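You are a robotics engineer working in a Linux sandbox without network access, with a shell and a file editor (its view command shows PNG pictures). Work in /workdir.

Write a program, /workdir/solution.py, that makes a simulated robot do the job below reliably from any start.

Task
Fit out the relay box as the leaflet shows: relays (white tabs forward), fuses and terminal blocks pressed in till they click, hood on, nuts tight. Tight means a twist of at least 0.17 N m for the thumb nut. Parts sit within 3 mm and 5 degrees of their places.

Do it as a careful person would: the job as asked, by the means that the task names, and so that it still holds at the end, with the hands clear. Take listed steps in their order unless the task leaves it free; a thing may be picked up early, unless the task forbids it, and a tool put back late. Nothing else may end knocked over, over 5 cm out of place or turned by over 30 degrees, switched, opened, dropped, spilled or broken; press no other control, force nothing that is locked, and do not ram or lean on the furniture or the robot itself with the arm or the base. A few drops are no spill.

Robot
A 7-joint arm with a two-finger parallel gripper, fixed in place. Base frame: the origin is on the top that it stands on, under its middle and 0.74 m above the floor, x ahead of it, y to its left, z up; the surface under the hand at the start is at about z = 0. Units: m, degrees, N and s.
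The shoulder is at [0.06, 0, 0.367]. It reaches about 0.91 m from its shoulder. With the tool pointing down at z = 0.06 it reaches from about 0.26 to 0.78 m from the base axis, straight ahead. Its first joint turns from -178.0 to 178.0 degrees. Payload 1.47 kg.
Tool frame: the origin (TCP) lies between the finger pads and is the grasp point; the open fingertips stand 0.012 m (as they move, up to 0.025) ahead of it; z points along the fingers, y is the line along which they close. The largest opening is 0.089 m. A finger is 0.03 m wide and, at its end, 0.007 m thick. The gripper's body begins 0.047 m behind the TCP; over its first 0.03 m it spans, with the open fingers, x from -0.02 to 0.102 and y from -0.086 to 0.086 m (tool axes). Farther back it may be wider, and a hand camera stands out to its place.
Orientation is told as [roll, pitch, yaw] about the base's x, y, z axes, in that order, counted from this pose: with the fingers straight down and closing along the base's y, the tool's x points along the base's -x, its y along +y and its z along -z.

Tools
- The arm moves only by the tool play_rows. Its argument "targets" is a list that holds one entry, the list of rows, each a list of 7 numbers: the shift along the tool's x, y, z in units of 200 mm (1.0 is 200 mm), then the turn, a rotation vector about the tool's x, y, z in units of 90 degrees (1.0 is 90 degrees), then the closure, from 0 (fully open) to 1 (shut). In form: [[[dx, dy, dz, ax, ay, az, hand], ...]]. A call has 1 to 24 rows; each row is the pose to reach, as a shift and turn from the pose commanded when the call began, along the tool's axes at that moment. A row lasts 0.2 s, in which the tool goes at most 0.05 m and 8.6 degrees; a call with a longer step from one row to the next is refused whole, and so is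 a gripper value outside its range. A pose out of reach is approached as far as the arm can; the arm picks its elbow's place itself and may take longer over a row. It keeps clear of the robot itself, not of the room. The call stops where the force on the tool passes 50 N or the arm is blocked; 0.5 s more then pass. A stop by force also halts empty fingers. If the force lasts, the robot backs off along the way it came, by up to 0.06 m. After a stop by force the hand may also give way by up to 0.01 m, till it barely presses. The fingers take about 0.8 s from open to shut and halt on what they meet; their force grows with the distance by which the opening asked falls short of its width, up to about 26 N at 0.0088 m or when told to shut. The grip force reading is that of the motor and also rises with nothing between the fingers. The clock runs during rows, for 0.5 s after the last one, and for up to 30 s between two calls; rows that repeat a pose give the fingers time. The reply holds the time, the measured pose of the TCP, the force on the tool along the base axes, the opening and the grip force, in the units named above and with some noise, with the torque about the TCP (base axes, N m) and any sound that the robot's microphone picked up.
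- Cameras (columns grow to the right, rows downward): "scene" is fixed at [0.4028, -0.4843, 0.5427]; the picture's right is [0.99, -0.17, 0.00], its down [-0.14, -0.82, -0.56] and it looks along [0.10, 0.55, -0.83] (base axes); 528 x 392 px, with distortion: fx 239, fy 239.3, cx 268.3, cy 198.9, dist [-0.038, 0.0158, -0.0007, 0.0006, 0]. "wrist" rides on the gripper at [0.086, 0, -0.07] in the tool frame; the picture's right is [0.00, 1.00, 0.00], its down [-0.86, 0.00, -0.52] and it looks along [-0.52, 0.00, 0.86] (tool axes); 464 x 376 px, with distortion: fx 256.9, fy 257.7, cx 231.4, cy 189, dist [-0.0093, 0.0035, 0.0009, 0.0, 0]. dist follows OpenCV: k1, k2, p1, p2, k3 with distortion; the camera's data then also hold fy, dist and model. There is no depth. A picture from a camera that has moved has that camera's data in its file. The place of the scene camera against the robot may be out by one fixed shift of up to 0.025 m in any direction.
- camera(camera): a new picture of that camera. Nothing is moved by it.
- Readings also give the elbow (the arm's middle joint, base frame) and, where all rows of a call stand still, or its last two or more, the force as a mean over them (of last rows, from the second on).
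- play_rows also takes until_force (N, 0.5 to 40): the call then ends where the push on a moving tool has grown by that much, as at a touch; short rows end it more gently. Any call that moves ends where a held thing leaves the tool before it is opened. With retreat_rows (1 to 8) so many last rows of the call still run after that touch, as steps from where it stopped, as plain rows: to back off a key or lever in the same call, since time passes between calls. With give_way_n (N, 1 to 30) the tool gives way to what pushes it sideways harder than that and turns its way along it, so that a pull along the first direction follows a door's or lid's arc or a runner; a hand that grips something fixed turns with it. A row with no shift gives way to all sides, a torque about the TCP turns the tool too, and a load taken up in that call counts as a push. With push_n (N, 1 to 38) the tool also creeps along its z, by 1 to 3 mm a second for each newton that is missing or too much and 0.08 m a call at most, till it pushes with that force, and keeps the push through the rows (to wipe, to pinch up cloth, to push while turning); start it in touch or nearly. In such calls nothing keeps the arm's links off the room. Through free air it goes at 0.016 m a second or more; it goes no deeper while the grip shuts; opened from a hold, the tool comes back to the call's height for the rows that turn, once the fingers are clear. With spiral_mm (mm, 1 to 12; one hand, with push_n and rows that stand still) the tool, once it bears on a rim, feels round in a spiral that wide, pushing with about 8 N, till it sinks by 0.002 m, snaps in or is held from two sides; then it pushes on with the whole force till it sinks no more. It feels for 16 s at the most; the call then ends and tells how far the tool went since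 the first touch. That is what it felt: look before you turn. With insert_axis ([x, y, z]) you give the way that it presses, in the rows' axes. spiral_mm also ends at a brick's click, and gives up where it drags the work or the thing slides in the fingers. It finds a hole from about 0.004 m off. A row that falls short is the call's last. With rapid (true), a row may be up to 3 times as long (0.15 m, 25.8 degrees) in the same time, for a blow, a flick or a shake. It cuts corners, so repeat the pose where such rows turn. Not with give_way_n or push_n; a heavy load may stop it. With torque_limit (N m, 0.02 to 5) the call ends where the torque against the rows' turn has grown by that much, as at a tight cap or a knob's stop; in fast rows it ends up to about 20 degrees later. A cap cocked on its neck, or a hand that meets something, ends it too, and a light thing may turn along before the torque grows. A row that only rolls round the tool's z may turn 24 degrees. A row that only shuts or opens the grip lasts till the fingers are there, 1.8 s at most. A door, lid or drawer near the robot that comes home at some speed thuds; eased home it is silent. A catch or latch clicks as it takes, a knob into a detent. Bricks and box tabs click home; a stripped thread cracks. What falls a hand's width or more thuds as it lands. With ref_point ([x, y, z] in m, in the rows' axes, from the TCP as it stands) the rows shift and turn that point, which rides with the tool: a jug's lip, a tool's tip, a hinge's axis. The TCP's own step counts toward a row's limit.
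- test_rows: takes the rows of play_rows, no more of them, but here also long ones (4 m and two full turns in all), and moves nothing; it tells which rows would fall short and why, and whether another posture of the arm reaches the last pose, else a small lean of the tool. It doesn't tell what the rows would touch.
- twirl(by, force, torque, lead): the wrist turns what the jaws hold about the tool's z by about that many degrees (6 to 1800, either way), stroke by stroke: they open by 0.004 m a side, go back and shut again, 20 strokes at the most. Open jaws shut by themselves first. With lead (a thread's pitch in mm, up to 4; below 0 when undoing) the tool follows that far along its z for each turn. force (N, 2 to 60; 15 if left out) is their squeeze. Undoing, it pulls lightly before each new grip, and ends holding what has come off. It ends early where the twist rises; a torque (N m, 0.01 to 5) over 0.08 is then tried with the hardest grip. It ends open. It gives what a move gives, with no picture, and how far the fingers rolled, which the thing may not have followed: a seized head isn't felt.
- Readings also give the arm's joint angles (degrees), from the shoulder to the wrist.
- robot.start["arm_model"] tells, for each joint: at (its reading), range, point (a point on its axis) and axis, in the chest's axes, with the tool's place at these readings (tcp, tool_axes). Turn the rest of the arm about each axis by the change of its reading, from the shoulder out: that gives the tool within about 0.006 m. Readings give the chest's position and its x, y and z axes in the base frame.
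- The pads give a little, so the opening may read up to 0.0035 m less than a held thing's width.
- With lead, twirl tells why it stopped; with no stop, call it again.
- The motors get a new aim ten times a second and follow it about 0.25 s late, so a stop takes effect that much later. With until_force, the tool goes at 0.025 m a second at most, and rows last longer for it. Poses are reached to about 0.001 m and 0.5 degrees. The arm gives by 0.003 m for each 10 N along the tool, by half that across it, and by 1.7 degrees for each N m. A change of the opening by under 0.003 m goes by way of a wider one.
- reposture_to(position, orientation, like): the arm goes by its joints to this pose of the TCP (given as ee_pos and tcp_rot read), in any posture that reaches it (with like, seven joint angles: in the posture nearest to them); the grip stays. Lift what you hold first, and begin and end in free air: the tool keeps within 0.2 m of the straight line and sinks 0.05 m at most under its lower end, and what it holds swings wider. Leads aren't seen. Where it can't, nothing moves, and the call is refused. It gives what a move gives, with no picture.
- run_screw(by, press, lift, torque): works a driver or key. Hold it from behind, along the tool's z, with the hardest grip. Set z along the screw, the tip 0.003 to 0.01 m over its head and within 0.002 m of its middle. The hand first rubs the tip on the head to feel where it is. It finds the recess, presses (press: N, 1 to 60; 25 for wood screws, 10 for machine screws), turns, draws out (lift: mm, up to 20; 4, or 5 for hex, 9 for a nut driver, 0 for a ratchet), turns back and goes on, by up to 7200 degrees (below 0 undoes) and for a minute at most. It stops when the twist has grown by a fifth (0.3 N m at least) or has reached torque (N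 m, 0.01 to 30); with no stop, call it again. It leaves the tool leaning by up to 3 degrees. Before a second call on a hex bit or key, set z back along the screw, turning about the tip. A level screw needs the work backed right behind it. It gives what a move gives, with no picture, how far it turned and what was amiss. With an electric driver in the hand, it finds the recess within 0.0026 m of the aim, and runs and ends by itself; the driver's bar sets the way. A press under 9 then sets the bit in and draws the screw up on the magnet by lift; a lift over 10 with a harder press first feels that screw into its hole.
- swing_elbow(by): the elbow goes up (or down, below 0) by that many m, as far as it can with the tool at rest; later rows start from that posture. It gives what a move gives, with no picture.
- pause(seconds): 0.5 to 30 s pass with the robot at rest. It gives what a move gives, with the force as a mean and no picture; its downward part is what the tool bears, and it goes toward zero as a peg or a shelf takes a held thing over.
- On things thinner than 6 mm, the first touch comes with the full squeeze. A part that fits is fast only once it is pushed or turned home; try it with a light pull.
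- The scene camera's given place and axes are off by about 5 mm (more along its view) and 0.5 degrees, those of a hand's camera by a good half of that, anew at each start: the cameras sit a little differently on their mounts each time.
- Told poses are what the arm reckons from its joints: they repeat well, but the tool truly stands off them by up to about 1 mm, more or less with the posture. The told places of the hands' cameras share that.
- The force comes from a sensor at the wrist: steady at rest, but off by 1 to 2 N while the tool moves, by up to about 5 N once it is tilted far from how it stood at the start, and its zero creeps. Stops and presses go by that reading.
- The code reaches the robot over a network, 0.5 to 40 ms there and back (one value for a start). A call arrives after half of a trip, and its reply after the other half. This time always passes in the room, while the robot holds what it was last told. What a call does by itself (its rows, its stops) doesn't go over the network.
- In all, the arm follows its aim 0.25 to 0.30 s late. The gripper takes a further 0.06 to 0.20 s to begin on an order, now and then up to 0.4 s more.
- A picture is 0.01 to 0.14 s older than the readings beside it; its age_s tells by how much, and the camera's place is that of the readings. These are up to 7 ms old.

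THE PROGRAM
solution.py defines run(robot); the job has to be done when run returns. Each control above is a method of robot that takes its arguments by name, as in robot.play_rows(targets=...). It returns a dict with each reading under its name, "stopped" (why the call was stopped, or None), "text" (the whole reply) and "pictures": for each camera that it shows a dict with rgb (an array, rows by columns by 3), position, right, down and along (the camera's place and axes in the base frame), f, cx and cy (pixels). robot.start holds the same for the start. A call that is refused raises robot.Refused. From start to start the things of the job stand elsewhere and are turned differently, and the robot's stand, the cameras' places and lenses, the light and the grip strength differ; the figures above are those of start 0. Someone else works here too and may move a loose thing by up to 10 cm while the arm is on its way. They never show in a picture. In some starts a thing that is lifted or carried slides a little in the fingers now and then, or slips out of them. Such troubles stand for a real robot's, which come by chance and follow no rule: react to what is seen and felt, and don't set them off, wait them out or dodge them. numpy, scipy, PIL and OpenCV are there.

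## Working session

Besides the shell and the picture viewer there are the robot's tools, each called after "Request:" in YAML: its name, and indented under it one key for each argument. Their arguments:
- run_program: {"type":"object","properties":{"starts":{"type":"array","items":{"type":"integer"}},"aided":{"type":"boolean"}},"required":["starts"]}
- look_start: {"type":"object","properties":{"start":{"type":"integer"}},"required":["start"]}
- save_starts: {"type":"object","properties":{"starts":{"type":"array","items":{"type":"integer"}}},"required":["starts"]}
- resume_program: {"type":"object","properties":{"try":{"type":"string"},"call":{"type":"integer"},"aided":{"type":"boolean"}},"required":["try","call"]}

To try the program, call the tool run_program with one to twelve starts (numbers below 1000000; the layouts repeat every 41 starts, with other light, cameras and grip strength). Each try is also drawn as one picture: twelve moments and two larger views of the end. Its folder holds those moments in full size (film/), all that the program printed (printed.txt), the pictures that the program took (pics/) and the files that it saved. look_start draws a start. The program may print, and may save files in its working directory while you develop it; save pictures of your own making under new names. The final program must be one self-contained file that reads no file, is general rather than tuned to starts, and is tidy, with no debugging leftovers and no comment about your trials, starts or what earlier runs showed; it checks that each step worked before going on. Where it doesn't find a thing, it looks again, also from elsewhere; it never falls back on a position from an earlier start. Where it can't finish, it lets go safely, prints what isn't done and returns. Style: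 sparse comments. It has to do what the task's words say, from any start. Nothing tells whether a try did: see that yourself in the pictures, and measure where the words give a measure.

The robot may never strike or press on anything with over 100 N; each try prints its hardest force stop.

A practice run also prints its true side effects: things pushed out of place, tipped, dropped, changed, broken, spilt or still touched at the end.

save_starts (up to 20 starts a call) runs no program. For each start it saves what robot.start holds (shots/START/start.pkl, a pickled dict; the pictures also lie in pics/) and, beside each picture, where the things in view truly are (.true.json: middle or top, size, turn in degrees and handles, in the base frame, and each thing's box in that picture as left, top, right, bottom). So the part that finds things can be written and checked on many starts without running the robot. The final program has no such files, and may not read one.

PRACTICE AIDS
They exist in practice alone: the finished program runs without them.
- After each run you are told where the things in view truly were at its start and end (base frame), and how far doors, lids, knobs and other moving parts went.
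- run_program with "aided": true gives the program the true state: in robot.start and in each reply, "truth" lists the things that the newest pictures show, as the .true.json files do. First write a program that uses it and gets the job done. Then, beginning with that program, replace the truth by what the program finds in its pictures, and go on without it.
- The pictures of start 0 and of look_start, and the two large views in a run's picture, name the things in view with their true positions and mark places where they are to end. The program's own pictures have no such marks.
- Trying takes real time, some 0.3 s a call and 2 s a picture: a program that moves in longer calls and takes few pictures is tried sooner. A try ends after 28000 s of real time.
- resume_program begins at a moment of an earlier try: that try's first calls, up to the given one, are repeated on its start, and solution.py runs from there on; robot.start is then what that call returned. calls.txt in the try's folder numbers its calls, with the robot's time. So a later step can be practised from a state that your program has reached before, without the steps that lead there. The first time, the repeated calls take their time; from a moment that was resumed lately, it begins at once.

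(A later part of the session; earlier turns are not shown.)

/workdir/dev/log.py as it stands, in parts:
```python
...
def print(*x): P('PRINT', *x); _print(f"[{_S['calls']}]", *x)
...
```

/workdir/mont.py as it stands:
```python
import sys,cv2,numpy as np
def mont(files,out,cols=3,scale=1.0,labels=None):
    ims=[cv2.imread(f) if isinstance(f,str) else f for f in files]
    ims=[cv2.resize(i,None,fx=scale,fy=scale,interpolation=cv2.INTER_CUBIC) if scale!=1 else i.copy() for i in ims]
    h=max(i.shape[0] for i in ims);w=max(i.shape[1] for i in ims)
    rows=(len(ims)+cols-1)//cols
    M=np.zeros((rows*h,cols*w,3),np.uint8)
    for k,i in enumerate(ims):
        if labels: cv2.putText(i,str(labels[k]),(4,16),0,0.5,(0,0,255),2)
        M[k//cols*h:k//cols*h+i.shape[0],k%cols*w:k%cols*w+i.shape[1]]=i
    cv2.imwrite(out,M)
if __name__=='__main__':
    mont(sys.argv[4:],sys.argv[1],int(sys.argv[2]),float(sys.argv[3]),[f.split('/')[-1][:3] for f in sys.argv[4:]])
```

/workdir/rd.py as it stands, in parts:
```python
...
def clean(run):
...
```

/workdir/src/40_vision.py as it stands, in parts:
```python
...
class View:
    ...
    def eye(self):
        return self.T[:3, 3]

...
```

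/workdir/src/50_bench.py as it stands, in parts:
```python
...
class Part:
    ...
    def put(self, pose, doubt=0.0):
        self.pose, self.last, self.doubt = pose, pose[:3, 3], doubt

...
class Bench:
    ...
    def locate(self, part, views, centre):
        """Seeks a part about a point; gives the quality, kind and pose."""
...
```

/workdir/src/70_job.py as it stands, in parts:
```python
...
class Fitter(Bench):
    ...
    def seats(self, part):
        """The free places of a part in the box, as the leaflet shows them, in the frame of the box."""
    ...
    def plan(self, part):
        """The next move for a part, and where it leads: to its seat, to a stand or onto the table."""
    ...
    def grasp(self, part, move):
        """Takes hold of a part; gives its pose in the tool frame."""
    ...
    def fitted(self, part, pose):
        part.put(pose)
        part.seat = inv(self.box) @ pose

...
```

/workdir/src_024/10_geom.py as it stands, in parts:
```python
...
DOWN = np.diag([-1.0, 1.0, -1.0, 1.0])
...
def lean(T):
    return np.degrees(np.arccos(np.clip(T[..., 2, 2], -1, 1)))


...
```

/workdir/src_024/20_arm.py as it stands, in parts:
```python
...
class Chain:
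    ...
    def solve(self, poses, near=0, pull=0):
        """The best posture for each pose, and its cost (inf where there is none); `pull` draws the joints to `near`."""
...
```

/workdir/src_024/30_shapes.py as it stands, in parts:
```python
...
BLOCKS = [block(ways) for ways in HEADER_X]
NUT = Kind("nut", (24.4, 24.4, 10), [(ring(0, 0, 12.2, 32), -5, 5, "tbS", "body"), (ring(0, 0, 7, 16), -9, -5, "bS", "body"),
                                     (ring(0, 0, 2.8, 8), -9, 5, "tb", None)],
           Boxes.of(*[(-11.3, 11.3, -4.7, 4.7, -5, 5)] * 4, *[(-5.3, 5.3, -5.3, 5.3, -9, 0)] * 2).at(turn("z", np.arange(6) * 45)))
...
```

```bash
cd /workdir; cat src/40_vision*; cat rd.py
```

```text
# ---------------------------------------------------------------- pictures

def told_pose(picture):
    T = shift(picture["position"])
    T[:3, :3] = Rotation.from_matrix(np.array([picture[k] for k in ("right", "down", "along")]).T).as_matrix()
    return T


class View:
    """A picture with its camera's pose T; `free` marks the pixels that the hand leaves free."""

    def __init__(self, picture, tool=None, camera=None, width=WIDEST):
        self.image = picture["rgb"].astype(np.float32)
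        self.focal = np.array([picture["f"], picture.get("fy", picture["f"])])
        self.centre = np.array([picture["cx"], picture["cy"]])
        self.dist = np.array(picture.get("dist", np.zeros(5)), float)
        self.tool, self.T = tool, told_pose(picture) if tool is None else tool @ camera
        r, g, b = np.log(cv2.GaussianBlur(self.image, (0, 0), 0.7) + 6).transpose(2, 0, 1)
        self.tints = np.dstack([(r + g + b) / 3, g - r, b - g])
        self.free = np.zeros(self.image.shape[:2], np.uint8)
        self.free[3:-3, 3:-3] = 1
        if tool is not None:
            self.free[-24:] = 0
            self.paint(self.free, fingers(width).at(tool), 0)

    @property
    def eye(self):
        return self.T[:3, 3]

    def project(self, points):
        local = (points - self.eye) @ self.T[:3, :3]
        z = np.maximum(local[..., 2], 1e-3)
        x, y, k = local[..., 0] / z, local[..., 1] / z, self.dist
        r = np.minimum(x * x + y * y, 3)
        g = 1 + r * (k[0] + r * (k[1] + r * k[4]))
        uv = np.stack([x * g + 2 * k[2] * x * y + k[3] * r, y * g + 2 * k[3] * x * y + k[2] * r], -1)
        return np.where(local[..., 2:] > 1e-3, np.clip(uv * self.focal + self.centre, -3000, 3000), -3000)

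    def rays(self, uv):
        K = np.array([[self.focal[0], 0, self.centre[0]], [0, self.focal[1], self.centre[1]], [0, 0, 1]])
        xy = cv2.undistortPoints(np.array(uv, float).reshape(-1, 1, 2), K, self.dist).reshape(-1, 2)
        return unit(np.c_[xy, np.ones(len(xy))] @ self.T[:3, :3].T)

    def paint(self, mask, boxes, value):
        for corners in boxes.corners():
            local = (corners - self.eye) @ self.T[:3, :3]
            front, back = local[local[:, 2] > 0.01], local[local[:, 2] <= 0.01][:, None]
            if len(front):
                cuts = front + (back - front) * ((front[:, 2] - 0.01) / (front[:, 2] - back[..., 2]))[..., None]
                local = np.concatenate([front, cuts.reshape(-1, 3)])
                uv = local[:, :2] / local[:, 2:] * self.focal + self.centre
                cv2.fillConvexPoly(mask, cv2.convexHull((uv * 4).astype(np.int32)), value, shift=2)
        return mask

    def covered(self, boxes):
        return self.paint(np.zeros_like(self.free), boxes, 1) > 0

    def seen(self, shape, poses):
        """The shape's points in view: index of pose and of point, place in space and in the picture."""
        R, t = poses[:, :3, :3], poses[:, :3, 3]
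        k, i = shape.visible(np.einsum("ki,kij->kj", self.eye - t, R))
        X = np.einsum("nij,nj->ni", R[k], shape.points[i]) + t[k]
        uv = self.project(X)
        keep = (sample(self.free, uv, cv2.INTER_NEAREST) > 0) | (shape is FINGERTIPS)
        return k[keep], i[keep], X[keep], uv[keep]

    def edges(self, shape, poses, reach):
        """Seeks the shape's edges within `reach` pixels, for each pose.

        Gives the pose's index, the point, its miss in pixels, the gradient of that and the edge's strength.
        """
        k, i, X, uv = self.seen(shape, poses)
        along = unit(self.project(X + np.einsum("nij,nj->ni", poses[k, :3, :3], shape.tangents[i]) * 1e-4) - uv)
        across = along[:, ::-1] * [-1, 1]
        steps = np.arange(-reach - 1, reach + 1.01, 0.5)
        line = uv[:, None] + steps[:, None] * across[:, None]
        profile = sum(sample(self.image, line + s * along[:, None], cv2.INTER_CUBIC) for s in (-0.7, 0.7)) / 2
        slope, steps = norm(profile[:, 2:] - profile[:, :-2]), steps[1:-1]
        peak = (slope[:, 1:-1] >= slope[:, 2:]) & (slope[:, 1:-1] > slope[:, :-2])
        merit = peak * np.sqrt(slope[:, 1:-1]) * np.exp(-(steps[1:-1] / reach) ** 2)
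        j, n = merit.argmax(1) + 1, np.arange(len(k))
        a, b, c = slope[n, j - 1], slope[n, j], slope[n, j + 1]
        miss = steps[j] + 0.5 * np.clip(0.5 * (a - c) / np.minimum(a - 2 * b + c, -1e-6), -1, 1)
        local = (X - self.eye) @ self.T[:3, :3]
        g = across * self.focal / local[:, 2:]
        g = np.c_[g, -(g * local[:, :2]).sum(1) / local[:, 2]] @ self.T[:3, :3].T
        return k, X, miss, g, peak.any(1) * np.clip((b - 3) / 12, 0, 1)


def sample(image, uv, how=cv2.INTER_LINEAR):
    flat = np.reshape(uv, (-1, 2))
    grid = np.zeros((len(flat) // 1024 + 1, 1024, 2), np.float32)
    grid.reshape(-1, 2)[:len(flat)] = flat
    values = cv2.remap(image, grid, None, how).reshape(-1, *image.shape[2:])
    return values[:len(flat)].reshape(np.shape(uv)[:-1] + image.shape[2:])


def twist(T, X, g):
    """Turns gradients by the points X into gradients by a step of their pose T."""
    return np.concatenate([g, np.cross(X - T[..., :3, 3], g)], -1)


def trust(miss, strength, reach):
    return strength / (1 + (miss / (0.2 * reach)) ** 2)


def fit(views, shape, poses, reaches, slack, anchor=None):
    """Moves each pose onto the edges in the views.

    `slack` (six numbers) says how far a pose may stray: in each step, or from the anchor if there is one.
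    """
    poses = np.reshape(poses, (-1, 4, 4))
    stiff = np.diag(1 / np.square(slack))
    for reach in reaches:
        found = [view.edges(shape, poses, reach) for view in views]
        k, X, miss, g, strength = (np.concatenate(column) for column in zip(*found))
        J, step = twist(poses[k], X, g), np.zeros((len(poses), 6))
        pull = 0 if anchor is None else motion(poses, anchor) @ stiff
        member = (k == np.arange(len(poses))[:, None]).astype(float)
        for scale in (2, 1):
            w = trust(miss - (J * step[k]).sum(1), strength, reach * scale) / (0.4 * reach) ** 2
            H = (member @ (w[:, None, None] * J[:, :, None] * J[:, None]).reshape(-1, 36)).reshape(-1, 6, 6)
            step = np.linalg.solve(H + stiff, (member @ ((w * miss)[:, None] * J) + pull)[..., None])[..., 0]
        poses = moved(poses, step)
    return poses


def support(views, shape, poses):
    """The share of the shape's edges that the views bear out, for each pose."""
    poses = np.reshape(poses, (-1, 4, 4))
    k, _, miss, _, strength = (np.concatenate(c) for c in zip(*[v.edges(shape, poses, 2) for v in views]))
    return np.bincount(k, strength * np.exp(-(miss / 0.8) ** 2), len(poses)) / (np.bincount(k, None, len(poses)) + 5)


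def camera_by_fingers(view):
    """The wrist camera's pose in the tool frame, from where it sees the open fingers."""
    starts = view.tool @ shift(4 * MM * np.array(list(product((-1, 0, 1), repeat=3))))
    tools = fit([view], FINGERTIPS, starts, (7, 6, 4, 3, 2, 1.5), (0.003, 0.003, 0.003, 1e-5, 1e-5, 1e-5))
    return inv(tools[support([view], FINGERTIPS, tools).argmax()]) @ view.T


def calibrate(views, box, camera):
    """Fits the pose of the box and the camera's pose on the hand to views from several sides."""
    count, first = len(views), camera
    slack = [0.02, 0.02, 0.001, 0.002, 0.002, 0.1] + [0.001] * 3 + [0.005] * 3 + [0.0004] * 3 * count
    stiff, jitter = np.diag(1 / np.square(slack)), np.zeros((count, 3))
    for reach in (4, 3, 3, 2, 2, 1.5):
        rows = []
        for n, view in enumerate(views):
            tool = shift(jitter[n]) @ view.tool
            view.T = tool @ camera
            for shape, pose in ((FIXTURE, box), (FINGERTIPS, tool)):
                _, X, miss, g, strength = view.edges(shape, pose[None], reach)
                J = np.zeros((len(X), len(slack)))
                J[:, 6:12] = -(twist(view.T, X, g).reshape(-1, 3) @ view.T[:3, :3]).reshape(-1, 6)
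                if shape is FIXTURE:
                    J[:, :6], J[:, 12 + 3 * n:15 + 3 * n] = twist(box, X, g), -g
                rows.append((J, miss, strength if shape is FIXTURE else strength / 10))
        J, miss, strength = (np.concatenate(column) for column in zip(*rows))
        pull = stiff @ np.r_[motion(box, level(box, 0)), offset(camera, first), -jitter.ravel()]
        step = np.zeros(len(slack))
        for scale in (3, 2, 1):
            w = trust(miss - J @ step, strength, reach * scale) / (0.5 * reach) ** 2
            step = np.linalg.solve((J.T * w) @ J + stiff, (J.T * w) @ miss + pull)
        box, camera, jitter = moved(box, step[:6]), camera @ nudge(step[6:12]), jitter + step[12:].reshape(-1, 3)
    for n, view in enumerate(views):
        view.T = shift(jitter[n]) @ view.tool @ camera
    return box, camera


def plan_view(views, maps, frame, half, step, height):
    """The views' maps (0 where they tell nothing), averaged over a level square about a frame."""
    line = np.arange(-half, half + step / 2, step)
    points = apply(frame, np.stack([*np.meshgrid(line, line), np.full((len(line),) * 2, height)], -1))
    layers = np.array([sample(values * view.free, view.project(points)) for view, values in zip(views, maps)])
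    return (layers.sum(0) / ((layers != 0).sum(0) + 0.5)).astype(np.float32), points


def match(views, maps, frame, half, step, height, pattern, yaws):
    """The level pose near a frame at which a pattern (a function of x and y in mm) fits the maps best."""
    plan, _ = plan_view(views, maps, frame, half, step, height)
    middle, best = len(plan) // 2, (-np.inf, None)
    reach = int(pattern.reach * MM / step)
    x, y = np.meshgrid(*[np.arange(-reach, reach + 1) * step / MM] * 2)
    for yaw in yaws:
        c, s = np.cos(np.radians(yaw)), np.sin(np.radians(yaw))
        kernel = pattern(c * x + s * y, c * y - s * x).astype(np.float32)
        score = cv2.filter2D(plan, -1, kernel, borderType=cv2.BORDER_CONSTANT) / np.abs(kernel).sum()
        row, column = np.unravel_index(score.argmax(), score.shape)
        if score.max() > best[0]:
            best = score.max(), frame @ shift((column - middle) * step, (row - middle) * step, 0) @ turn("z", yaw)
    return best


class Pattern:
    """A sum of rectangles (x, y, width, depth, value)."""

    def __init__(self, *rectangles):
        self.rectangles = rectangles
        self.reach = max(np.hypot(abs(x) + a / 2, abs(y) + b / 2) for x, y, a, b, _ in rectangles)

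    def __call__(self, u, v):
        return sum(value * ((np.abs(u - x) < a / 2) & (np.abs(v - y) < b / 2)) for x, y, a, b, value in self.rectangles)


def find_board(views):
    """The frame of the box, from the teal board that it stands on; the front of the board faces the robot."""
    outline = Pattern((0, 0, *BOARD[2:], 3.5), (0, 0, BOARD[2] + 80, BOARD[3] + 80, -2.5))
    found = []
    for cast in (0, -0.12, 0.12):
        maps = []
        for view in views:
            light, green, blue = (view.tints - [0, cast, cast / 2]).transpose(2, 0, 1)
            teal = ramp(green, 0.06, 0.14) * (green < 0.55) * (np.abs(blue - 0.09) < 0.16) * (light > 3.6)
            maps.append((2 * teal - 1).astype(np.float32))
        found.append(match(views, maps, np.eye(4), 1.1, 0.008, BOARD_TOP * MM, outline, np.arange(0, 180, 1.5)))
    score, board = max(found, key=lambda one: one[0])
    if inv(board)[1, 3] > 0:
        board = board @ turn("z", 180)
    return score, board @ shift(-BOARD[0] * MM, -BOARD[1] * MM, 0)


def find_box(view, near):
    """The frame of the box, from its dark sockets and green headers."""
    light = np.log(view.image[..., 2] + 6)
    dark = np.clip(cv2.GaussianBlur(light, (0, 0), 12) - light, -0.4, 0.4)
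    sockets = Pattern(*[(*o.mean(0), *np.ptp(o, axis=0), 4) for o, *_ in SOCKETS], (0, 0, 200, 140, -1))
    box = match([view], [dark], near, 0.25, 0.002, 0.033, sockets, np.r_[-12:12.1:1, 168:192.1:1])[1]
    box = fit([view], FIXTURE, box, (4, 3, 3, 2, 2), (0.01, 0.01, 0.003, 1e-4, 1e-4, 0.05))[0]
    return support([view], FIXTURE, box)[0], box


def find_leaflet(views, box):
    """The room that the leaflet takes up, from where its paper ends against the table."""
    shifts = np.arange(-70, 71, 2.0)
    x, y, out = np.meshgrid(shifts, np.arange(10, 120, 8.0), [-7, -4, 4, 7], indexing="ij")
    score = np.zeros(len(shifts))
    for view, side in product(views, (-1, 1)):
        uv = view.project(apply(box @ EASEL, np.stack([x + side * (210 + out), y, 0 * x], -1) * MM))
        paper = sample(view.tints, uv) @ [0.3, -1, 1]
        step = np.clip(paper[..., :2].min(-1) - paper[..., 2:].max(-1), 0, 0.1)
        score += (step * sample(view.free, uv, cv2.INTER_NEAREST).all(-1)).sum(1)
    if score.max() < 1.5:
        return LEAFLET.grown([0.05, 0, 0]).at(box @ EASEL)
    return LEAFLET.at(box @ shift(shifts[score.argmax()] * MM, 0, 0) @ EASEL)


HUES = {"red": (183, 22, 0.15), "orange": (230, 24, 0.2), "yellow": (270, 16, 0.2), "green": (325, 28, 0.12),
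        "blue": (50, 22, 0.14), "purple": (127, 30, 0.08)}


def ramp(x, a, b):
    return np.clip((x - a) / (b - a), 0, 1)


def evidence(view, colour, grey):
    """For each pixel, from -1 to 1: whether it shows a body of this colour, bare metal, or a white tab.

    A channel that is clipped may truly be brighter than it reads.
    """
    light, a, b = (view.tints - np.float32(grey)).transpose(2, 0, 1)
    red, green, blue = clipped = ramp(view.image, 238, 252).transpose(2, 0, 1)
    chroma = np.hypot(a, b)
    plain = ramp(np.hypot(a * (1 - np.where(a > 0, red, green)), (b + 0.015) * (1 - np.where(b > 0, green, blue))), 0.12, 0.06)
    if colour in HUES:
        hue, spread, least = HUES[colour]
        if colour in ("orange", "yellow"):
            a = a - red * np.maximum(a - b / np.tan(np.radians(hue)), 0)
        off = np.abs((np.degrees(np.arctan2(b, a)) - hue + 180) % 360 - 180)
        body = ramp(off, spread + 5, spread - 5) * ramp(np.hypot(a, b), least, least + 0.12)
        body = cv2.morphologyEx(body, cv2.MORPH_CLOSE, np.ones((5, 5)))
        glare = np.maximum(0.4 * ramp(light, 0.5, 0.6), 0.45 * np.median(clipped, 0))
        body = np.maximum(body, glare * ramp(chroma, 0.3, 0.15))
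    elif colour == "white":
        body = plain * ramp(light, -0.35, -0.05)
    else:
        body = ramp(chroma - 0.08 * ramp(light, -1, -1.5), 0.12, 0.07) * ramp(light, 0.3, -0.1)
    metal = plain * ramp(light, -0.9, -0.5)
    tab = ramp(chroma, 0.4, 0.12) * ramp(light, -0.5, -0.1)
    return (2 * np.dstack([body, metal, tab]) - 1).astype(np.float32)


def cover(views, maps, kind, poses):
    """How much of a part's surface (mm2) the colours bear out at each pose, how much they tell of, and how much is in view."""
    sums = np.zeros((3, len(poses)))
    for view, values in zip(views, maps):
        k, i, X, uv = view.seen(kind.skin, poses)
        facing = (np.einsum("nij,nj->ni", poses[k, :3, :3], kind.skin.left[i]) * unit(view.eye - X)).sum(1)
        area = kind.area[i] * facing * np.array([1, 1.5, 3])[kind.paint[i]]
        value = sample(values, uv)[np.arange(len(k)), kind.paint[i]]
        sums += [np.bincount(k, area * weight, len(poses)) for weight in (value, np.abs(value), 1)]
    return sums


def posed(rotations):
    return nudge(np.c_[np.zeros((len(rotations), 3)), rotations.as_rotvec()])


CUBE = posed(Rotation.create_group("O"))
SQUARE = (turn("z", np.arange(0, 90, 15))[:, None] @ CUBE).reshape(-1, 4, 4)
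ASKEW = posed(Rotation.random(400, 0))
LOOSE = (0.004, 0.004, 0.004, 0.15, 0.15, 0.15)
RESTING = (0.01, 0.01, 0.0007, 0.004, 0.004, 0.3)


def grounded(kind, poses, floors):
    """The poses, lowered or raised till the part touches a floor."""
    corners = kind.corners @ poses[:, :3, :3].swapaxes(1, 2) + poses[:, None, :3, 3]
    over = (np.abs(floors.local(corners)) < floors.half - 2 * MM)[..., :2].all(-1)
    depth = np.where(over, floors.T[:, 2, 3] + floors.half[:, 2], 0).max(-1) - corners[..., 2]
    return shift(depth.max(1)[:, None] * UP) @ poses


def settled(kind, poses, floors):
    """The poses tipped onto the nearest side that the part can rest on, and set down."""
    normals = np.einsum("kij,fj->kfi", poses[:, :3, :3], kind.rests[:, :3])
    down = normals[np.arange(len(poses)), normals[..., 2].argmin(1)]
    tip = unit(np.cross(down, -UP)) * np.arccos(np.minimum(-down[:, 2:], 1))
    return grounded(kind, moved(poses, np.c_[0 * tip, tip]), floors)


def search(views, maps, kind, centre, floors, others):
    """The pose near a point at which a part explains the views best, with its merit and its quality (up to 1)."""
    random = np.random.default_rng(0)

    def shaken(poses, count, way, angle):
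        steps = random.normal(size=(len(poses) * count, 6)) * np.repeat([way * MM, np.radians(angle)], 3)
        steps[::count] = 0
        return moved(np.repeat(poses, count, 0), steps)

    def climb(poses, place):
        scores = cover(views, maps, kind, poses)[0]
        for keep, count, way, angle in ((100, 4, 4, 5), (60, 6, 3, 7), (36, 8, 2, 6), (20, 10, 1.2, 4)):
            poses = place(shaken(poses[np.argsort(-scores)[:keep]], count, way, angle))
            scores = cover(views, maps, kind, poses)[0].reshape(-1, count)
            poses, scores = poses[np.arange(len(scores)) * count + scores.argmax(1)], scores.max(1)
        return poses

    def rest(poses):
        return settled(kind, poses, floors)

    def judge(loose, resting, reaches):
        poses = np.concatenate([fit(views, kind.shape, loose, reaches, LOOSE),
                                fit(views, kind.shape, resting, reaches, RESTING, resting)])
        gained, known, total = cover(views, maps, kind, poses)
        edges = support(views, kind.shape, poses)
        doubt = (ramp(kind.shape.solid.gap(poses, floors + others), 1.5 * MM, 8 * MM)
                 + ramp(kind.shape.solid.gap(poses, floors), -1.5 * MM, -8 * MM))
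        merit = gained / len(views) / 400 + 2 * edges - doubt + 0.15 * (np.arange(len(poses)) >= len(loose))
        quality = np.sqrt(np.maximum(gained, 0) / (0.7 * known + 0.3 * total + 50) * edges) - doubt / 2
        order = np.argsort(-merit)
        return poses[order], merit[order], quality[order]

    resting = climb(rest(shift(centre) @ (turn("z", np.arange(0, 180, 4)) if kind is HOOD else SQUARE)), rest)
    loose = resting[:1] if kind is HOOD else climb(shift(centre) @ ASKEW, lambda poses: poses)
    poses, merit, quality = judge(loose, resting, (4, 3, 2))
    if kind is not HOOD:
        flipped = np.concatenate([poses[0] @ CUBE, poses[1:5]])
        poses, merit, quality = judge(flipped, rest(flipped), (4, 3, 2))
    poses = np.concatenate([shaken(poses[:1], 8, 0.8, 4), shaken(poses[1:4], 2, 0.8, 4)])
    poses, merit, quality = judge(poses, rest(poses), (3, 2, 1.5, 1.5))
    return poses[0], merit[0], quality[0]


from lib import *
def load(run):
    f=open(f'/workdir/runs/{run}/data.pkl','rb'); out=dict(view=[],plan=[],held=[],stock=[],rep=[])
    while True:
        try: k,v=pickle.load(f)
        except Exception: break
        out[k].append(v)
    return out
def view(p,tool=True):
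    p['rgb']=cv2.imdecode(np.frombuffer(p['png'],np.uint8),1)
    return View(p,p['tool'] if tool else np.eye(4),p['camera'],p['width'])
KN={k.name:k for ks in KINDS.values() for k in ks}
class A: pass
def fitter(d,state):
    st=d['stock'][0]; b=Fitter.__new__(Fitter); b.box=state['box']; b.room=Boxes(*st['room']); b.clutter=Boxes(*st['clutter']); b.grey=st['grey']; b.camera=st["camera"]; b.parts=[]; b.vain={c:[] for c in STOCK}
    b.arm=Arm.__new__(Arm); b.arm.chain=Chain(st['model'],np.array([0,0,.367])); b.arm.load=Boxes.of()
    for c,k,T,doubt,seat in state['parts']:
        p=Part(c); p.kind=KN[k]; p.seat=seat; b.parts.append(p)
        if T is not None: p.put(T,doubt)
    return b
import glob as _gl
def clean(run):
    "views (by call) and a Fitter with box/camera/grey/room for a run without the dev log"
    s=int(run.split('start')[1]); st=pickle.load(open(f'/workdir/shots/{s%41}/start.pkl','rb'))
    class R: start=st
    b=Fitter(R); told=b.camera; V={}
    def pic(f):
        p=json.load(open(f[:-3]+'json')); p['rgb']=cv2.imread(f)[:,:,::-1].copy(); return p
    F=sorted(_gl.glob(f'/workdir/runs/{run}/pics/*_wrist.png'),key=lambda f:int(f.split('/')[-1].split('_')[0]))
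    for f in F:
        p=pic(f); V[int(f.split('/')[-1].split('_')[0])]=View(p,told_pose(p)@inv(told),told)
    L=list(V.values()); sc,box=find_board([View(pic(F[0].replace('wrist','scene'))),L[0]])
    cam=camera_by_fingers(L[1]); L[1].T=L[1].tool@cam; sc,box=find_box(L[1],box)
    box,cam=calibrate(L[1:5],box,cam); b.box,b.camera=calibrate(L[1:10],box,cam)
    for v in L[10:]: v.T=v.tool@b.camera
    spot=b.spot; b.spot=lambda *a:None; b.take_stock(L[1:10]); del b.spot
    return b,V
def crops(b,V,c,h,lo,hi,name='m',near=9,n=15):
    ims=[];L=[]
    for call,v in V.items():
        u=v.project(np.array(c))
        if not lo<=call<=hi or not (0<u[0]<464 and 0<u[1]<350) or norm(v.eye-c)>near: continue
        s=125/h; A=np.array([[s,0,-(u[0]-h)*s],[0,s,-(u[1]-h)*s]],float)
        ims.append(cv2.warpAffine(np.clip(v.image,0,255).astype(np.uint8)[:,:,::-1].copy(),A,(250,250),flags=cv2.INTER_CUBIC)); L.append(call)
    mont(ims[:n],'v/'+name+'.png',5,1,L[:n])
```

```bash
cd /workdir; export OMP_NUM_THREADS=1 OPENBLAS_NUM_THREADS=1; cat t_stock2.py; ls runs/025_start214 | head; cat runs/025_start214/printed.txt; wc -l runs/025_start214/calls.txt; ls runs/025_start214/pics | grep -c png; ls runs/025_start214/pics | grep png | tr '\n' ' '; nohup python t_stock2.py $(ls -d runs/02[04]_start* | sed 's/runs\///' | grep -v -E "start(102|106)") > a.txt 2>&1 &
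```

```text
from rd import *
from t_spot import colour_of
from multiprocessing import Pool
import glob
cv2.setNumThreads(1)
def truth(run):
    s=int(run.split('start')[1])%41; T={}
    for c in ('scene','wrist'):
        for t in json.load(open(f'/workdir/shots/{s}/pics/000_{c}.true.json'))['things']:
            if 'size' in t and (t['size'][0]<.05 or 'hood' in t['name']): T[t['name'],tuple(t['centre'])]=t
    return list(T.values())
def one(run):
    d=load(run); st=d['stock'][0]; b=fitter(d,st); b.parts=[Part(c) for c,n in STOCK.items() for _ in range(n)]
    V=[]
    for p in d['view']:
        if 'find_fixture' in p['who']: p['camera']=st['camera']; V.append(view(p))
    T=truth(run); log=[]; old=b.locate
    def err(p,pose,kind):
        P=apply(pose,kind.corners); c=(P.max(0)+P.min(0))/2
        return min([norm(c-t['centre'])*1e3 for t in T if colour_of(t['name'])==p.colour]+[999])
    def loc(p,v,c):
        r=old(p,v,c); log.append((run,p.colour,r[0],err(p,r[2],r[1]),len(v),apply(inv(b.box),r[2][:3,3])*1e3)); return r
    b.locate=loc; t0=time.time(); b.take_stock(V[-9:]); out=f'{run} {time.time()-t0:.0f}s n{len(log)} T{len(T)} '
    for p in b.parts:
        if p.pose is None: out+=f'| {p} LOST '
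        elif err(p,p.pose,p.kind)>6: out+=f'| {p} e{err(p,p.pose,p.kind):.0f} {apply(inv(b.box),p.last)*1e3}'
    return out,log
if __name__=='__main__':
    runs=sys.argv[1:] or [r.split('/')[-1] for r in sorted(glob.glob('runs/01[78]_start*'))]
    L=[]
    for o,l in Pool(2).imap(one,runs): print(o,flush=True); L+=l
    pickle.dump(L,open('/tmp/stock2.pkl','wb'))
    for c in STOCK:
        g=np.array([l[2] for l in L if l[1]==c and l[3]<8]); f=np.array([l[2] for l in L if l[1]==c and l[3]>=8]+[-1])
        print(c,'true',len(g),np.sort(g)[:6],'med %.2f'%np.median(g),'false',len(f)-1,np.sort(f)[::-1][:8])
calls.txt
film
film.png
pics
printed.txt
solution.py
red fuse: the held thing left the tool; the commanded pose is now the measured one
white fuse: it slipped out of the fingers
hood: it slipped out of the fingers
black nut: stopped in row 4: the held thing left the tool; the commanded pose is now the measured one
Not fitted: black nut
978 runs/025_start214/calls.txt
167
000_scene.png 000_wrist.png 002_wrist.png 005_wrist.png 007_wrist.png 009_wrist.png 012_wrist.png 014_wrist.png 016_wrist.png 019_wrist.png 021_wrist.png 024_wrist.png 026_wrist.png 029_wrist.png 031_wrist.png 035_wrist.png 045_wrist.png 057_wrist.png 060_wrist.png 064_wrist.png 074_wrist.png 084_wrist.png 087_wrist.png 090_wrist.png 1002_wrist.png 1004_wrist.png 1009_wrist.png 100_wrist.png 1022_wrist.png 1025_wrist.png 1030_wrist.png 109_wrist.png 111_wrist.png 115_wrist.png 124_wrist.png 134_wrist.png 136_wrist.png 141_wrist.png 153_wrist.png 155_wrist.png 158_wrist.png 160_wrist.png 166_wrist.png 177_wrist.png 188_wrist.png 196_wrist.png 208_wrist.png 210_wrist.png 214_wrist.png 223_wrist.png 232_wrist.png 234_wrist.png 239_wrist.png 250_wrist.png 261_wrist.png 269_wrist.png 279_wrist.png 281_wrist.png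 284_wrist.png 295_wrist.png 306_wrist.png 314_wrist.png 324_wrist.png 327_wrist.png 331_wrist.png 346_wrist.png 348_wrist.png 351_wrist.png 353_wrist.png 356_wrist.png 363_wrist.png 373_wrist.png 375_wrist.png 378_wrist.png 385_wrist.png 394_wrist.png 396_wrist.png 399_wrist.png 405_wrist.png 415_wrist.png 418_wrist.png 421_wrist.png 428_wrist.png 438_wrist.png 441_wrist.png 444_wrist.png 451_wrist.png 459_wrist.png 461_wrist.png 464_wrist.png 474_wrist.png 476_wrist.png 478_wrist.png 480_wrist.png 483_wrist.png 501_wrist.png 503_wrist.png 507_wrist.png 519_wrist.png 521_wrist.png 523_wrist.png 526_wrist.png 530_wrist.png 546_wrist.png 549_wrist.png 554_wrist.png 568_wrist.png 571_wrist.png 576_wrist.png 590_wrist.png 593_wrist.png 598_wrist.png 612_wrist.png 614_wrist.png 619_wrist.png 632_wrist.png 635_wrist.png 641_wrist.png 654_wrist.png 657_wrist.png 662_wrist.png 676_wrist.png 678_wrist.png 683_wrist.png 698_wrist.png 701_wrist.png 706_wrist.png 719_wrist.png 721_wrist.png 727_wrist.png 740_wrist.png 742_wrist.png 747_wrist.png 763_wrist.png 765_wrist.png 769_wrist.png 775_wrist.png 790_wrist.png 793_wrist.png 798_wrist.png 811_wrist.png 813_wrist.png 819_wrist.png 832_wrist.png 834_wrist.png 839_wrist.png 852_wrist.png 855_wrist.png 861_wrist.png 874_wrist.png 877_wrist.png 882_wrist.png 895_wrist.png 897_wrist.png 903_wrist.png 916_wrist.png 919_wrist.png 924_wrist.png 939_wrist.png 941_wrist.png 946_wrist.png 960_wrist.png 962_wrist.png 967_wrist.png 980_wrist.png 983_wrist.png 988_wrist.png 
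```

```bash
cd /workdir; sed -n 520,620p runs/025_start214/calls.txt | cut -c1-170
```

```text
520 865.0 s reposture_to
521 866.1 s play_rows
522 866.1 s camera
523 881.3 s play_rows
524 882.6 s play_rows
525 885.0 s reposture_to
526 886.2 s play_rows
527 886.2 s camera
528 887.3 s play_rows
529 889.6 s play_rows
530 890.8 s play_rows
531 893.0 s play_rows
532 893.9 s play_rows
533 894.9 s play_rows
534 896.4 s play_rows
535 900.0 s play_rows
536 901.1 s play_rows
537 902.7 s play_rows
538 904.3 s play_rows
539 905.7 s play_rows
540 905.7 s camera
541 908.2 s reposture_to
542 909.3 s play_rows
543 909.3 s camera
544 922.6 s play_rows
545 923.8 s play_rows
546 926.4 s reposture_to
547 927.6 s play_rows
548 927.6 s camera
549 928.6 s play_rows
550 930.9 s play_rows
551 932.1 s play_rows
552 934.2 s play_rows
553 935.2 s play_rows
554 936.1 s play_rows
555 937.7 s play_rows
556 941.1 s play_rows
557 942.0 s play_rows
558 943.6 s play_rows
559 945.1 s play_rows
560 946.4 s play_rows
561 946.4 s camera
562 948.7 s reposture_to
563 948.7 s camera
564 962.7 s play_rows
565 964.0 s play_rows
566 966.9 s reposture_to
567 968.1 s play_rows
568 968.1 s camera
569 969.0 s play_rows
570 971.4 s play_rows
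571 972.5 s play_rows
572 974.7 s play_rows
573 975.7 s play_rows
574 976.6 s play_rows
575 978.4 s play_rows
576 981.7 s play_rows
577 982.9 s play_rows
578 984.2 s play_rows
579 985.9 s play_rows
580 987.3 s play_rows
581 987.3 s camera
582 989.9 s reposture_to
583 991.0 s play_rows
584 991.0 s camera
585 1005.8 s play_rows
586 1007.0 s play_rows
587 1009.5 s reposture_to
588 1010.7 s play_rows
589 1010.7 s camera
590 1011.6 s play_rows
591 1014.0 s play_rows
592 1015.0 s play_rows
593 1017.1 s play_rows
594 1018.1 s play_rows
595 1019.0 s play_rows
596 1020.6 s play_rows
597 1024.0 s play_rows
598 1024.9 s play_rows
599 1026.3 s play_rows
600 1027.8 s play_rows
601 1029.1 s play_rows
602 1029.1 s camera
603 1031.7 s reposture_to
604 1032.8 s play_rows
605 1032.8 s camera
606 1046.8 s play_rows
607 1048.1 s play_rows
608 1050.5 s reposture_to
609 1051.7 s play_rows
610 1051.7 s camera
611 1052.7 s play_rows
612 1055.0 s play_rows
613 1056.2 s play_rows
614 1058.3 s play_rows
615 1059.3 s play_rows
616 1060.2 s play_rows
617 1062.0 s play_rows
618 1065.5 s play_rows
619 1067.0 s play_rows
620 1068.6 s play_rows
```

```bash
cd /workdir; export OMP_NUM_THREADS=1 OPENBLAS_NUM_THREADS=1; cat > t_214.py <<'E'
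from rd import *
b,V=clean('025_start214')
pickle.dump((b.box,b.camera,b.grey),open('/tmp/214.pkl','wb'))
K=[k for k in sorted(V) if 478<=k<=700]
mont([np.clip(V[k].image,0,255).astype(np.uint8)[:,:,::-1].copy() for k in K[:20]],'v/m.png',5,0.75,K[:20])
print(b.box)
E
python t_214.py; grep -n "def mont" -A12 lib.py mont.py | head -40
```

```text
[[ 1.    0.   -0.    0.32]
 [-0.    1.   -0.    0.34]
 [ 0.    0.    1.   -0.  ]
 [ 0.    0.    0.    1.  ]]
mont.py:2:def mont(files,out,cols=3,scale=1.0,labels=None):
mont.py-3-    ims=[cv2.imread(f) if isinstance(f,str) else f for f in files]
mont.py-4-    ims=[cv2.resize(i,None,fx=scale,fy=scale,interpolation=cv2.INTER_CUBIC) if scale!=1 else i.copy() for i in ims]
mont.py-5-    h=max(i.shape[0] for i in ims);w=max(i.shape[1] for i in ims)
mont.py-6-    rows=(len(ims)+cols-1)//cols
mont.py-7-    M=np.zeros((rows*h,cols*w,3),np.uint8)
mont.py-8-    for k,i in enumerate(ims):
mont.py-9-        if labels: cv2.putText(i,str(labels[k]),(4,16),0,0.5,(0,0,255),2)
mont.py-10-        M[k//cols*h:k//cols*h+i.shape[0],k%cols*w:k%cols*w+i.shape[1]]=i
mont.py-11-    cv2.imwrite(out,M)
mont.py-12-if __name__=='__main__':
mont.py-13-    mont(sys.argv[4:],sys.argv[1],int(sys.argv[2]),float(sys.argv[3]),[f.split('/')[-1][:3] for f in sys.argv[4:]])
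```

View /workdir/v/m.png

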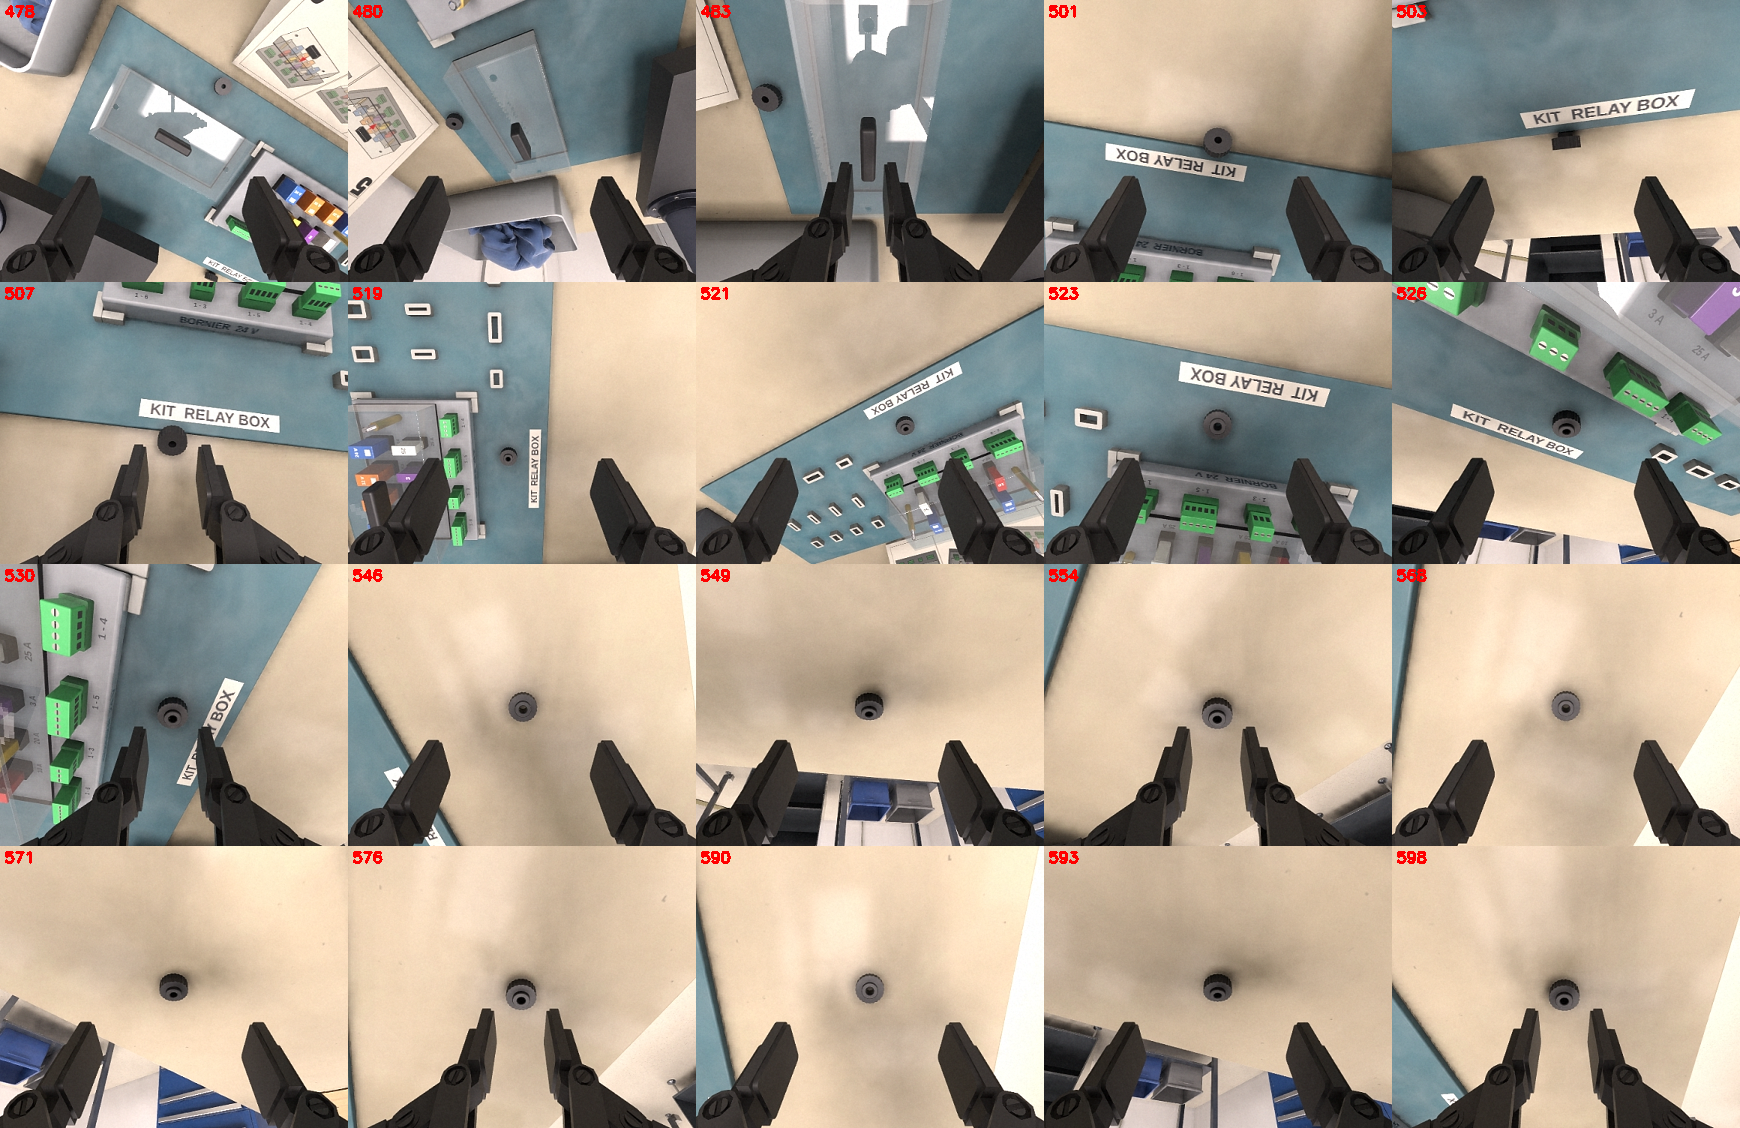

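```bash
cd /workdir; export OMP_NUM_THREADS=1 OPENBLAS_NUM_THREADS=1; cat > t_214b.py <<'E'
from rd import *
b,V=clean('025_start214')
for p in b.parts:
    if p.kind is NUT: continue
    if p.colour=='green': p.kind=[k for k in BLOCKS if all(q.kind is not k or q.seat is None for q in b.parts)][0]
    b.fitted(p,b.box@b.seats(p)[0])
nut=[p for p in b.parts if p.kind is NUT][0]
for calls in ((523,526),(546,549),(568,571)):
    vs=[V[c] for c in calls]
    # centre: intersect centre rays
    A=np.zeros((3,3));r=np.zeros(3)
    for v in vs:
        d=v.T[:3,2]; M=np.eye(3)-np.outer(d,d); A+=M; r+=M@v.eye
    c=np.linalg.solve(A,r)
    q,k,pose=b.locate(nut,vs,c); nut.put(pose,.0005)
    t=time.time(); m,w=b.plan(nut)
    print(calls,q,pose[:3,3],pose[:3,2],w,m.cost,m.goal[:3,3],m.goal[:3,2],'pick lean',lean(pose@m.grasp@DOWN),'put lean',lean(m.goal@m.grasp@DOWN),time.time()-t)
E
python t_214b.py; cat src/10_geom.py
```

```text
(523, 526) 0.7245286668767537 [0.35 0.22 0.01] [-0. -0. -1.] anyhow 7.795146478655949 [0.4  0.04 0.01] [-0.  0. -1.] pick lean 8.537736462515939e-07 put lean 8.537736462515939e-07 22.95228910446167
(546, 549) 0.7814241828062947 [0.4  0.04 0.01] [ 0. -0. -1.] anyhow 7.472984199662669 [0.5  0.02 0.01] [ 0. -0. -1.] pick lean 0.0 put lean 0.0 24.525246620178223
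(568, 571) 0.7866765430458684 [0.5  0.02 0.01] [ 0. -0. -1.] anyhow 7.1261699434107495 [0.5  0.02 0.01] [ 0. -0. -1.] pick lean 8.537736462515939e-07 put lean 8.537736462515939e-07 23.41059374809265
"""Fits out the relay box: relays, fuses, terminal blocks, hood, thumb nuts.

Poses are 4x4 matrices in the base frame, in metres; shapes are given in mm.
"""
import re
from collections import namedtuple
from contextlib import suppress
from itertools import islice, product

import cv2
import numpy as np
from scipy.spatial import ConvexHull
from scipy.spatial.transform import Rotation

MM = 1e-3
UP = np.array([0.0, 0.0, 1.0])
DOWN = np.diag([-1.0, 1.0, -1.0, 1.0])
CORNERS = np.array(list(product((-1, 1), repeat=3)), float)


class Trouble(Exception):
    """A step did not work; the caller may try another way."""


class Mishap(Trouble):
    """A part was moved or slipped, through no fault of the way it was handled."""


# ---------------------------------------------------------------- geometry

def turn(axis, degrees):
    a = np.radians(degrees)
    i, j = {"x": (1, 2), "y": (2, 0), "z": (0, 1)}[axis]
    T = np.tile(np.eye(4), np.shape(a) + (1, 1))
    T[..., i, i] = T[..., j, j] = np.cos(a)
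    T[..., j, i] = np.sin(a)
    T[..., i, j] = -np.sin(a)
    return T


def shift(*xyz):
    xyz = np.asarray(xyz[0] if len(xyz) == 1 else xyz, float)
    T = np.tile(np.eye(4), xyz.shape[:-1] + (1, 1))
    T[..., :3, 3] = xyz
    return T


def nudge(step):
    """The pose for a shift (first three) and a rotation vector (last three)."""
    T = shift(step[..., :3])
    T[..., :3, :3] = Rotation.from_rotvec(step[..., 3:]).as_matrix()
    return T


def offset(A, B):
    """The inverse of nudge, for the pose B as seen from A."""
    D = inv(A) @ B
    return np.concatenate([D[..., :3, 3], Rotation.from_matrix(D[..., :3, :3]).as_rotvec()], -1)


def moved(T, step):
    """Shifts a pose and turns it about its origin, both along the outer axes."""
    out = nudge(step) @ T
    out[..., :3, 3] = T[..., :3, 3] + step[..., :3]
    return out


def motion(A, B):
    """The step that takes A to B by `moved`."""
    rotation = Rotation.from_matrix(B[..., :3, :3] @ A[..., :3, :3].swapaxes(-1, -2))
    return np.concatenate([(B - A)[..., :3, 3], rotation.as_rotvec()], -1)


def inv(T):
    return np.linalg.inv(T)


def apply(T, points):
    return np.asarray(points) @ T[:3, :3].T + T[:3, 3]


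def norm(v):
    return np.linalg.norm(v, axis=-1)


def unit(v):
    return v / (norm(v)[..., None] + 1e-12)


def apart(A, B):
    """Distance and angle (degrees) between poses."""
    cos = ((A[..., :3, :3] * B[..., :3, :3]).sum((-1, -2)) - 1) / 2
    return norm(A[..., :3, 3] - B[..., :3, 3]), np.degrees(np.arccos(np.clip(cos, -1, 1)))


def lean(T):
    return np.degrees(np.arccos(np.clip(T[..., 2, 2], -1, 1)))


def heading(v):
    return np.degrees(np.arctan2(v[..., 1], v[..., 0]))


def level(T, z):
    return shift(T[0, 3], T[1, 3], z) @ turn("z", heading(T[:3, 0]))


def between(A, B, count):
    return A @ nudge(np.linspace(0, 1, count + 1)[1:, None] * offset(A, B))


def about(point, T):
    return shift(point) @ T @ shift(-np.asarray(point))


class Boxes:
    """Oriented boxes: poses T and half sizes."""

    def __init__(self, T, half):
        self.T, self.half = T, half

    @staticmethod
    def of(*spans):
        s = np.array(spans, float).reshape(-1, 3, 2) * MM
        return Boxes(shift(s.mean(2)), np.abs(s[..., 1] - s[..., 0]) / 2)

    def __add__(self, other):
        return Boxes(np.concatenate([self.T, other.T]), np.concatenate([self.half, other.half]))

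    def __getitem__(self, index):
        return Boxes(self.T[index], self.half[index])

    def at(self, T):
        return Boxes(T @ self.T, self.half)

    def grown(self, margin):
        return Boxes(self.T, self.half + margin)

    def corners(self):
        local = CORNERS * self.half[:, None]
        return local @ self.T[:, :3, :3].transpose(0, 2, 1) + self.T[:, None, :3, 3]

    def local(self, points):
        R = self.T[:, :3, :3]
        flat = np.reshape(points, (-1, 3)) @ R.transpose(1, 0, 2).reshape(3, -1)
        return flat.reshape(np.shape(points)[:-1] + (len(R), 3)) - np.einsum("mi,mij->mj", self.T[:, :3, 3], R)

    def distance(self, points):
        return norm(np.maximum(np.abs(self.local(points)) - self.half, 0))

    def hide(self, eye, points):
        """Whether a box lies between the eye and each point."""
        a, b = self.local(eye), self.local(points)
        d = np.where(np.abs(b - a) < 1e-9, 1e-9, b - a)
        t0, t1 = (-self.half - a) / d, (self.half - a) / d
        enter, leave = np.minimum(t0, t1).max(-1), np.maximum(t0, t1).min(-1)
        return ((enter < leave) & (enter < 1) & (leave > 0)).any(-1)

    def gap(self, poses, others, cap=0.01):
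        """Least separation (below 0: overlap) from the others, for each pose of these boxes."""
        poses = np.reshape(poses, (-1, 4, 4))
        if len(poses) > 400:
            return np.concatenate([self.gap(poses[i:i + 400], others, cap) for i in range(0, len(poses), 400)])
        result = np.full(len(poses), float(cap))
        if not len(poses):
            return result
        T = poses[:, None] @ self.T
        k, n, m = np.nonzero(others.distance(T[..., :3, 3]) - norm(self.half)[:, None] < cap)
        A, B, a, b = T[k, n], others.T[m], self.half[n], others.half[m]
        R = A[:, :3, :3].transpose(0, 2, 1) @ B[:, :3, :3]
        t = np.einsum("pi,pij->pj", B[:, :3, 3] - A[:, :3, 3], A[:, :3, :3])
        Q = np.abs(R)
        sep = np.maximum((np.abs(t) - a - np.einsum("pij,pj->pi", Q, b)).max(1),
                         (np.abs(np.einsum("pi,pij->pj", t, R)) - b - np.einsum("pij,pi->pj", Q, a)).max(1))
        for i, j in product(range(3), repeat=2):
            i1, i2, j1, j2 = (i + 1) % 3, (i + 2) % 3, (j + 1) % 3, (j + 2) % 3
            s = (np.abs(t[:, i2] * R[:, i1, j] - t[:, i1] * R[:, i2, j])
                 - a[:, i1] * Q[:, i2, j] - a[:, i2] * Q[:, i1, j] - b[:, j1] * Q[:, i, j2] - b[:, j2] * Q[:, i, j1])
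            length = np.sqrt(np.maximum(1 - R[:, i, j] ** 2, 1e-12))
            sep = np.where(length > 0.02, np.maximum(sep, s / length), sep)
        np.minimum.at(result, k, sep)
        return result
```

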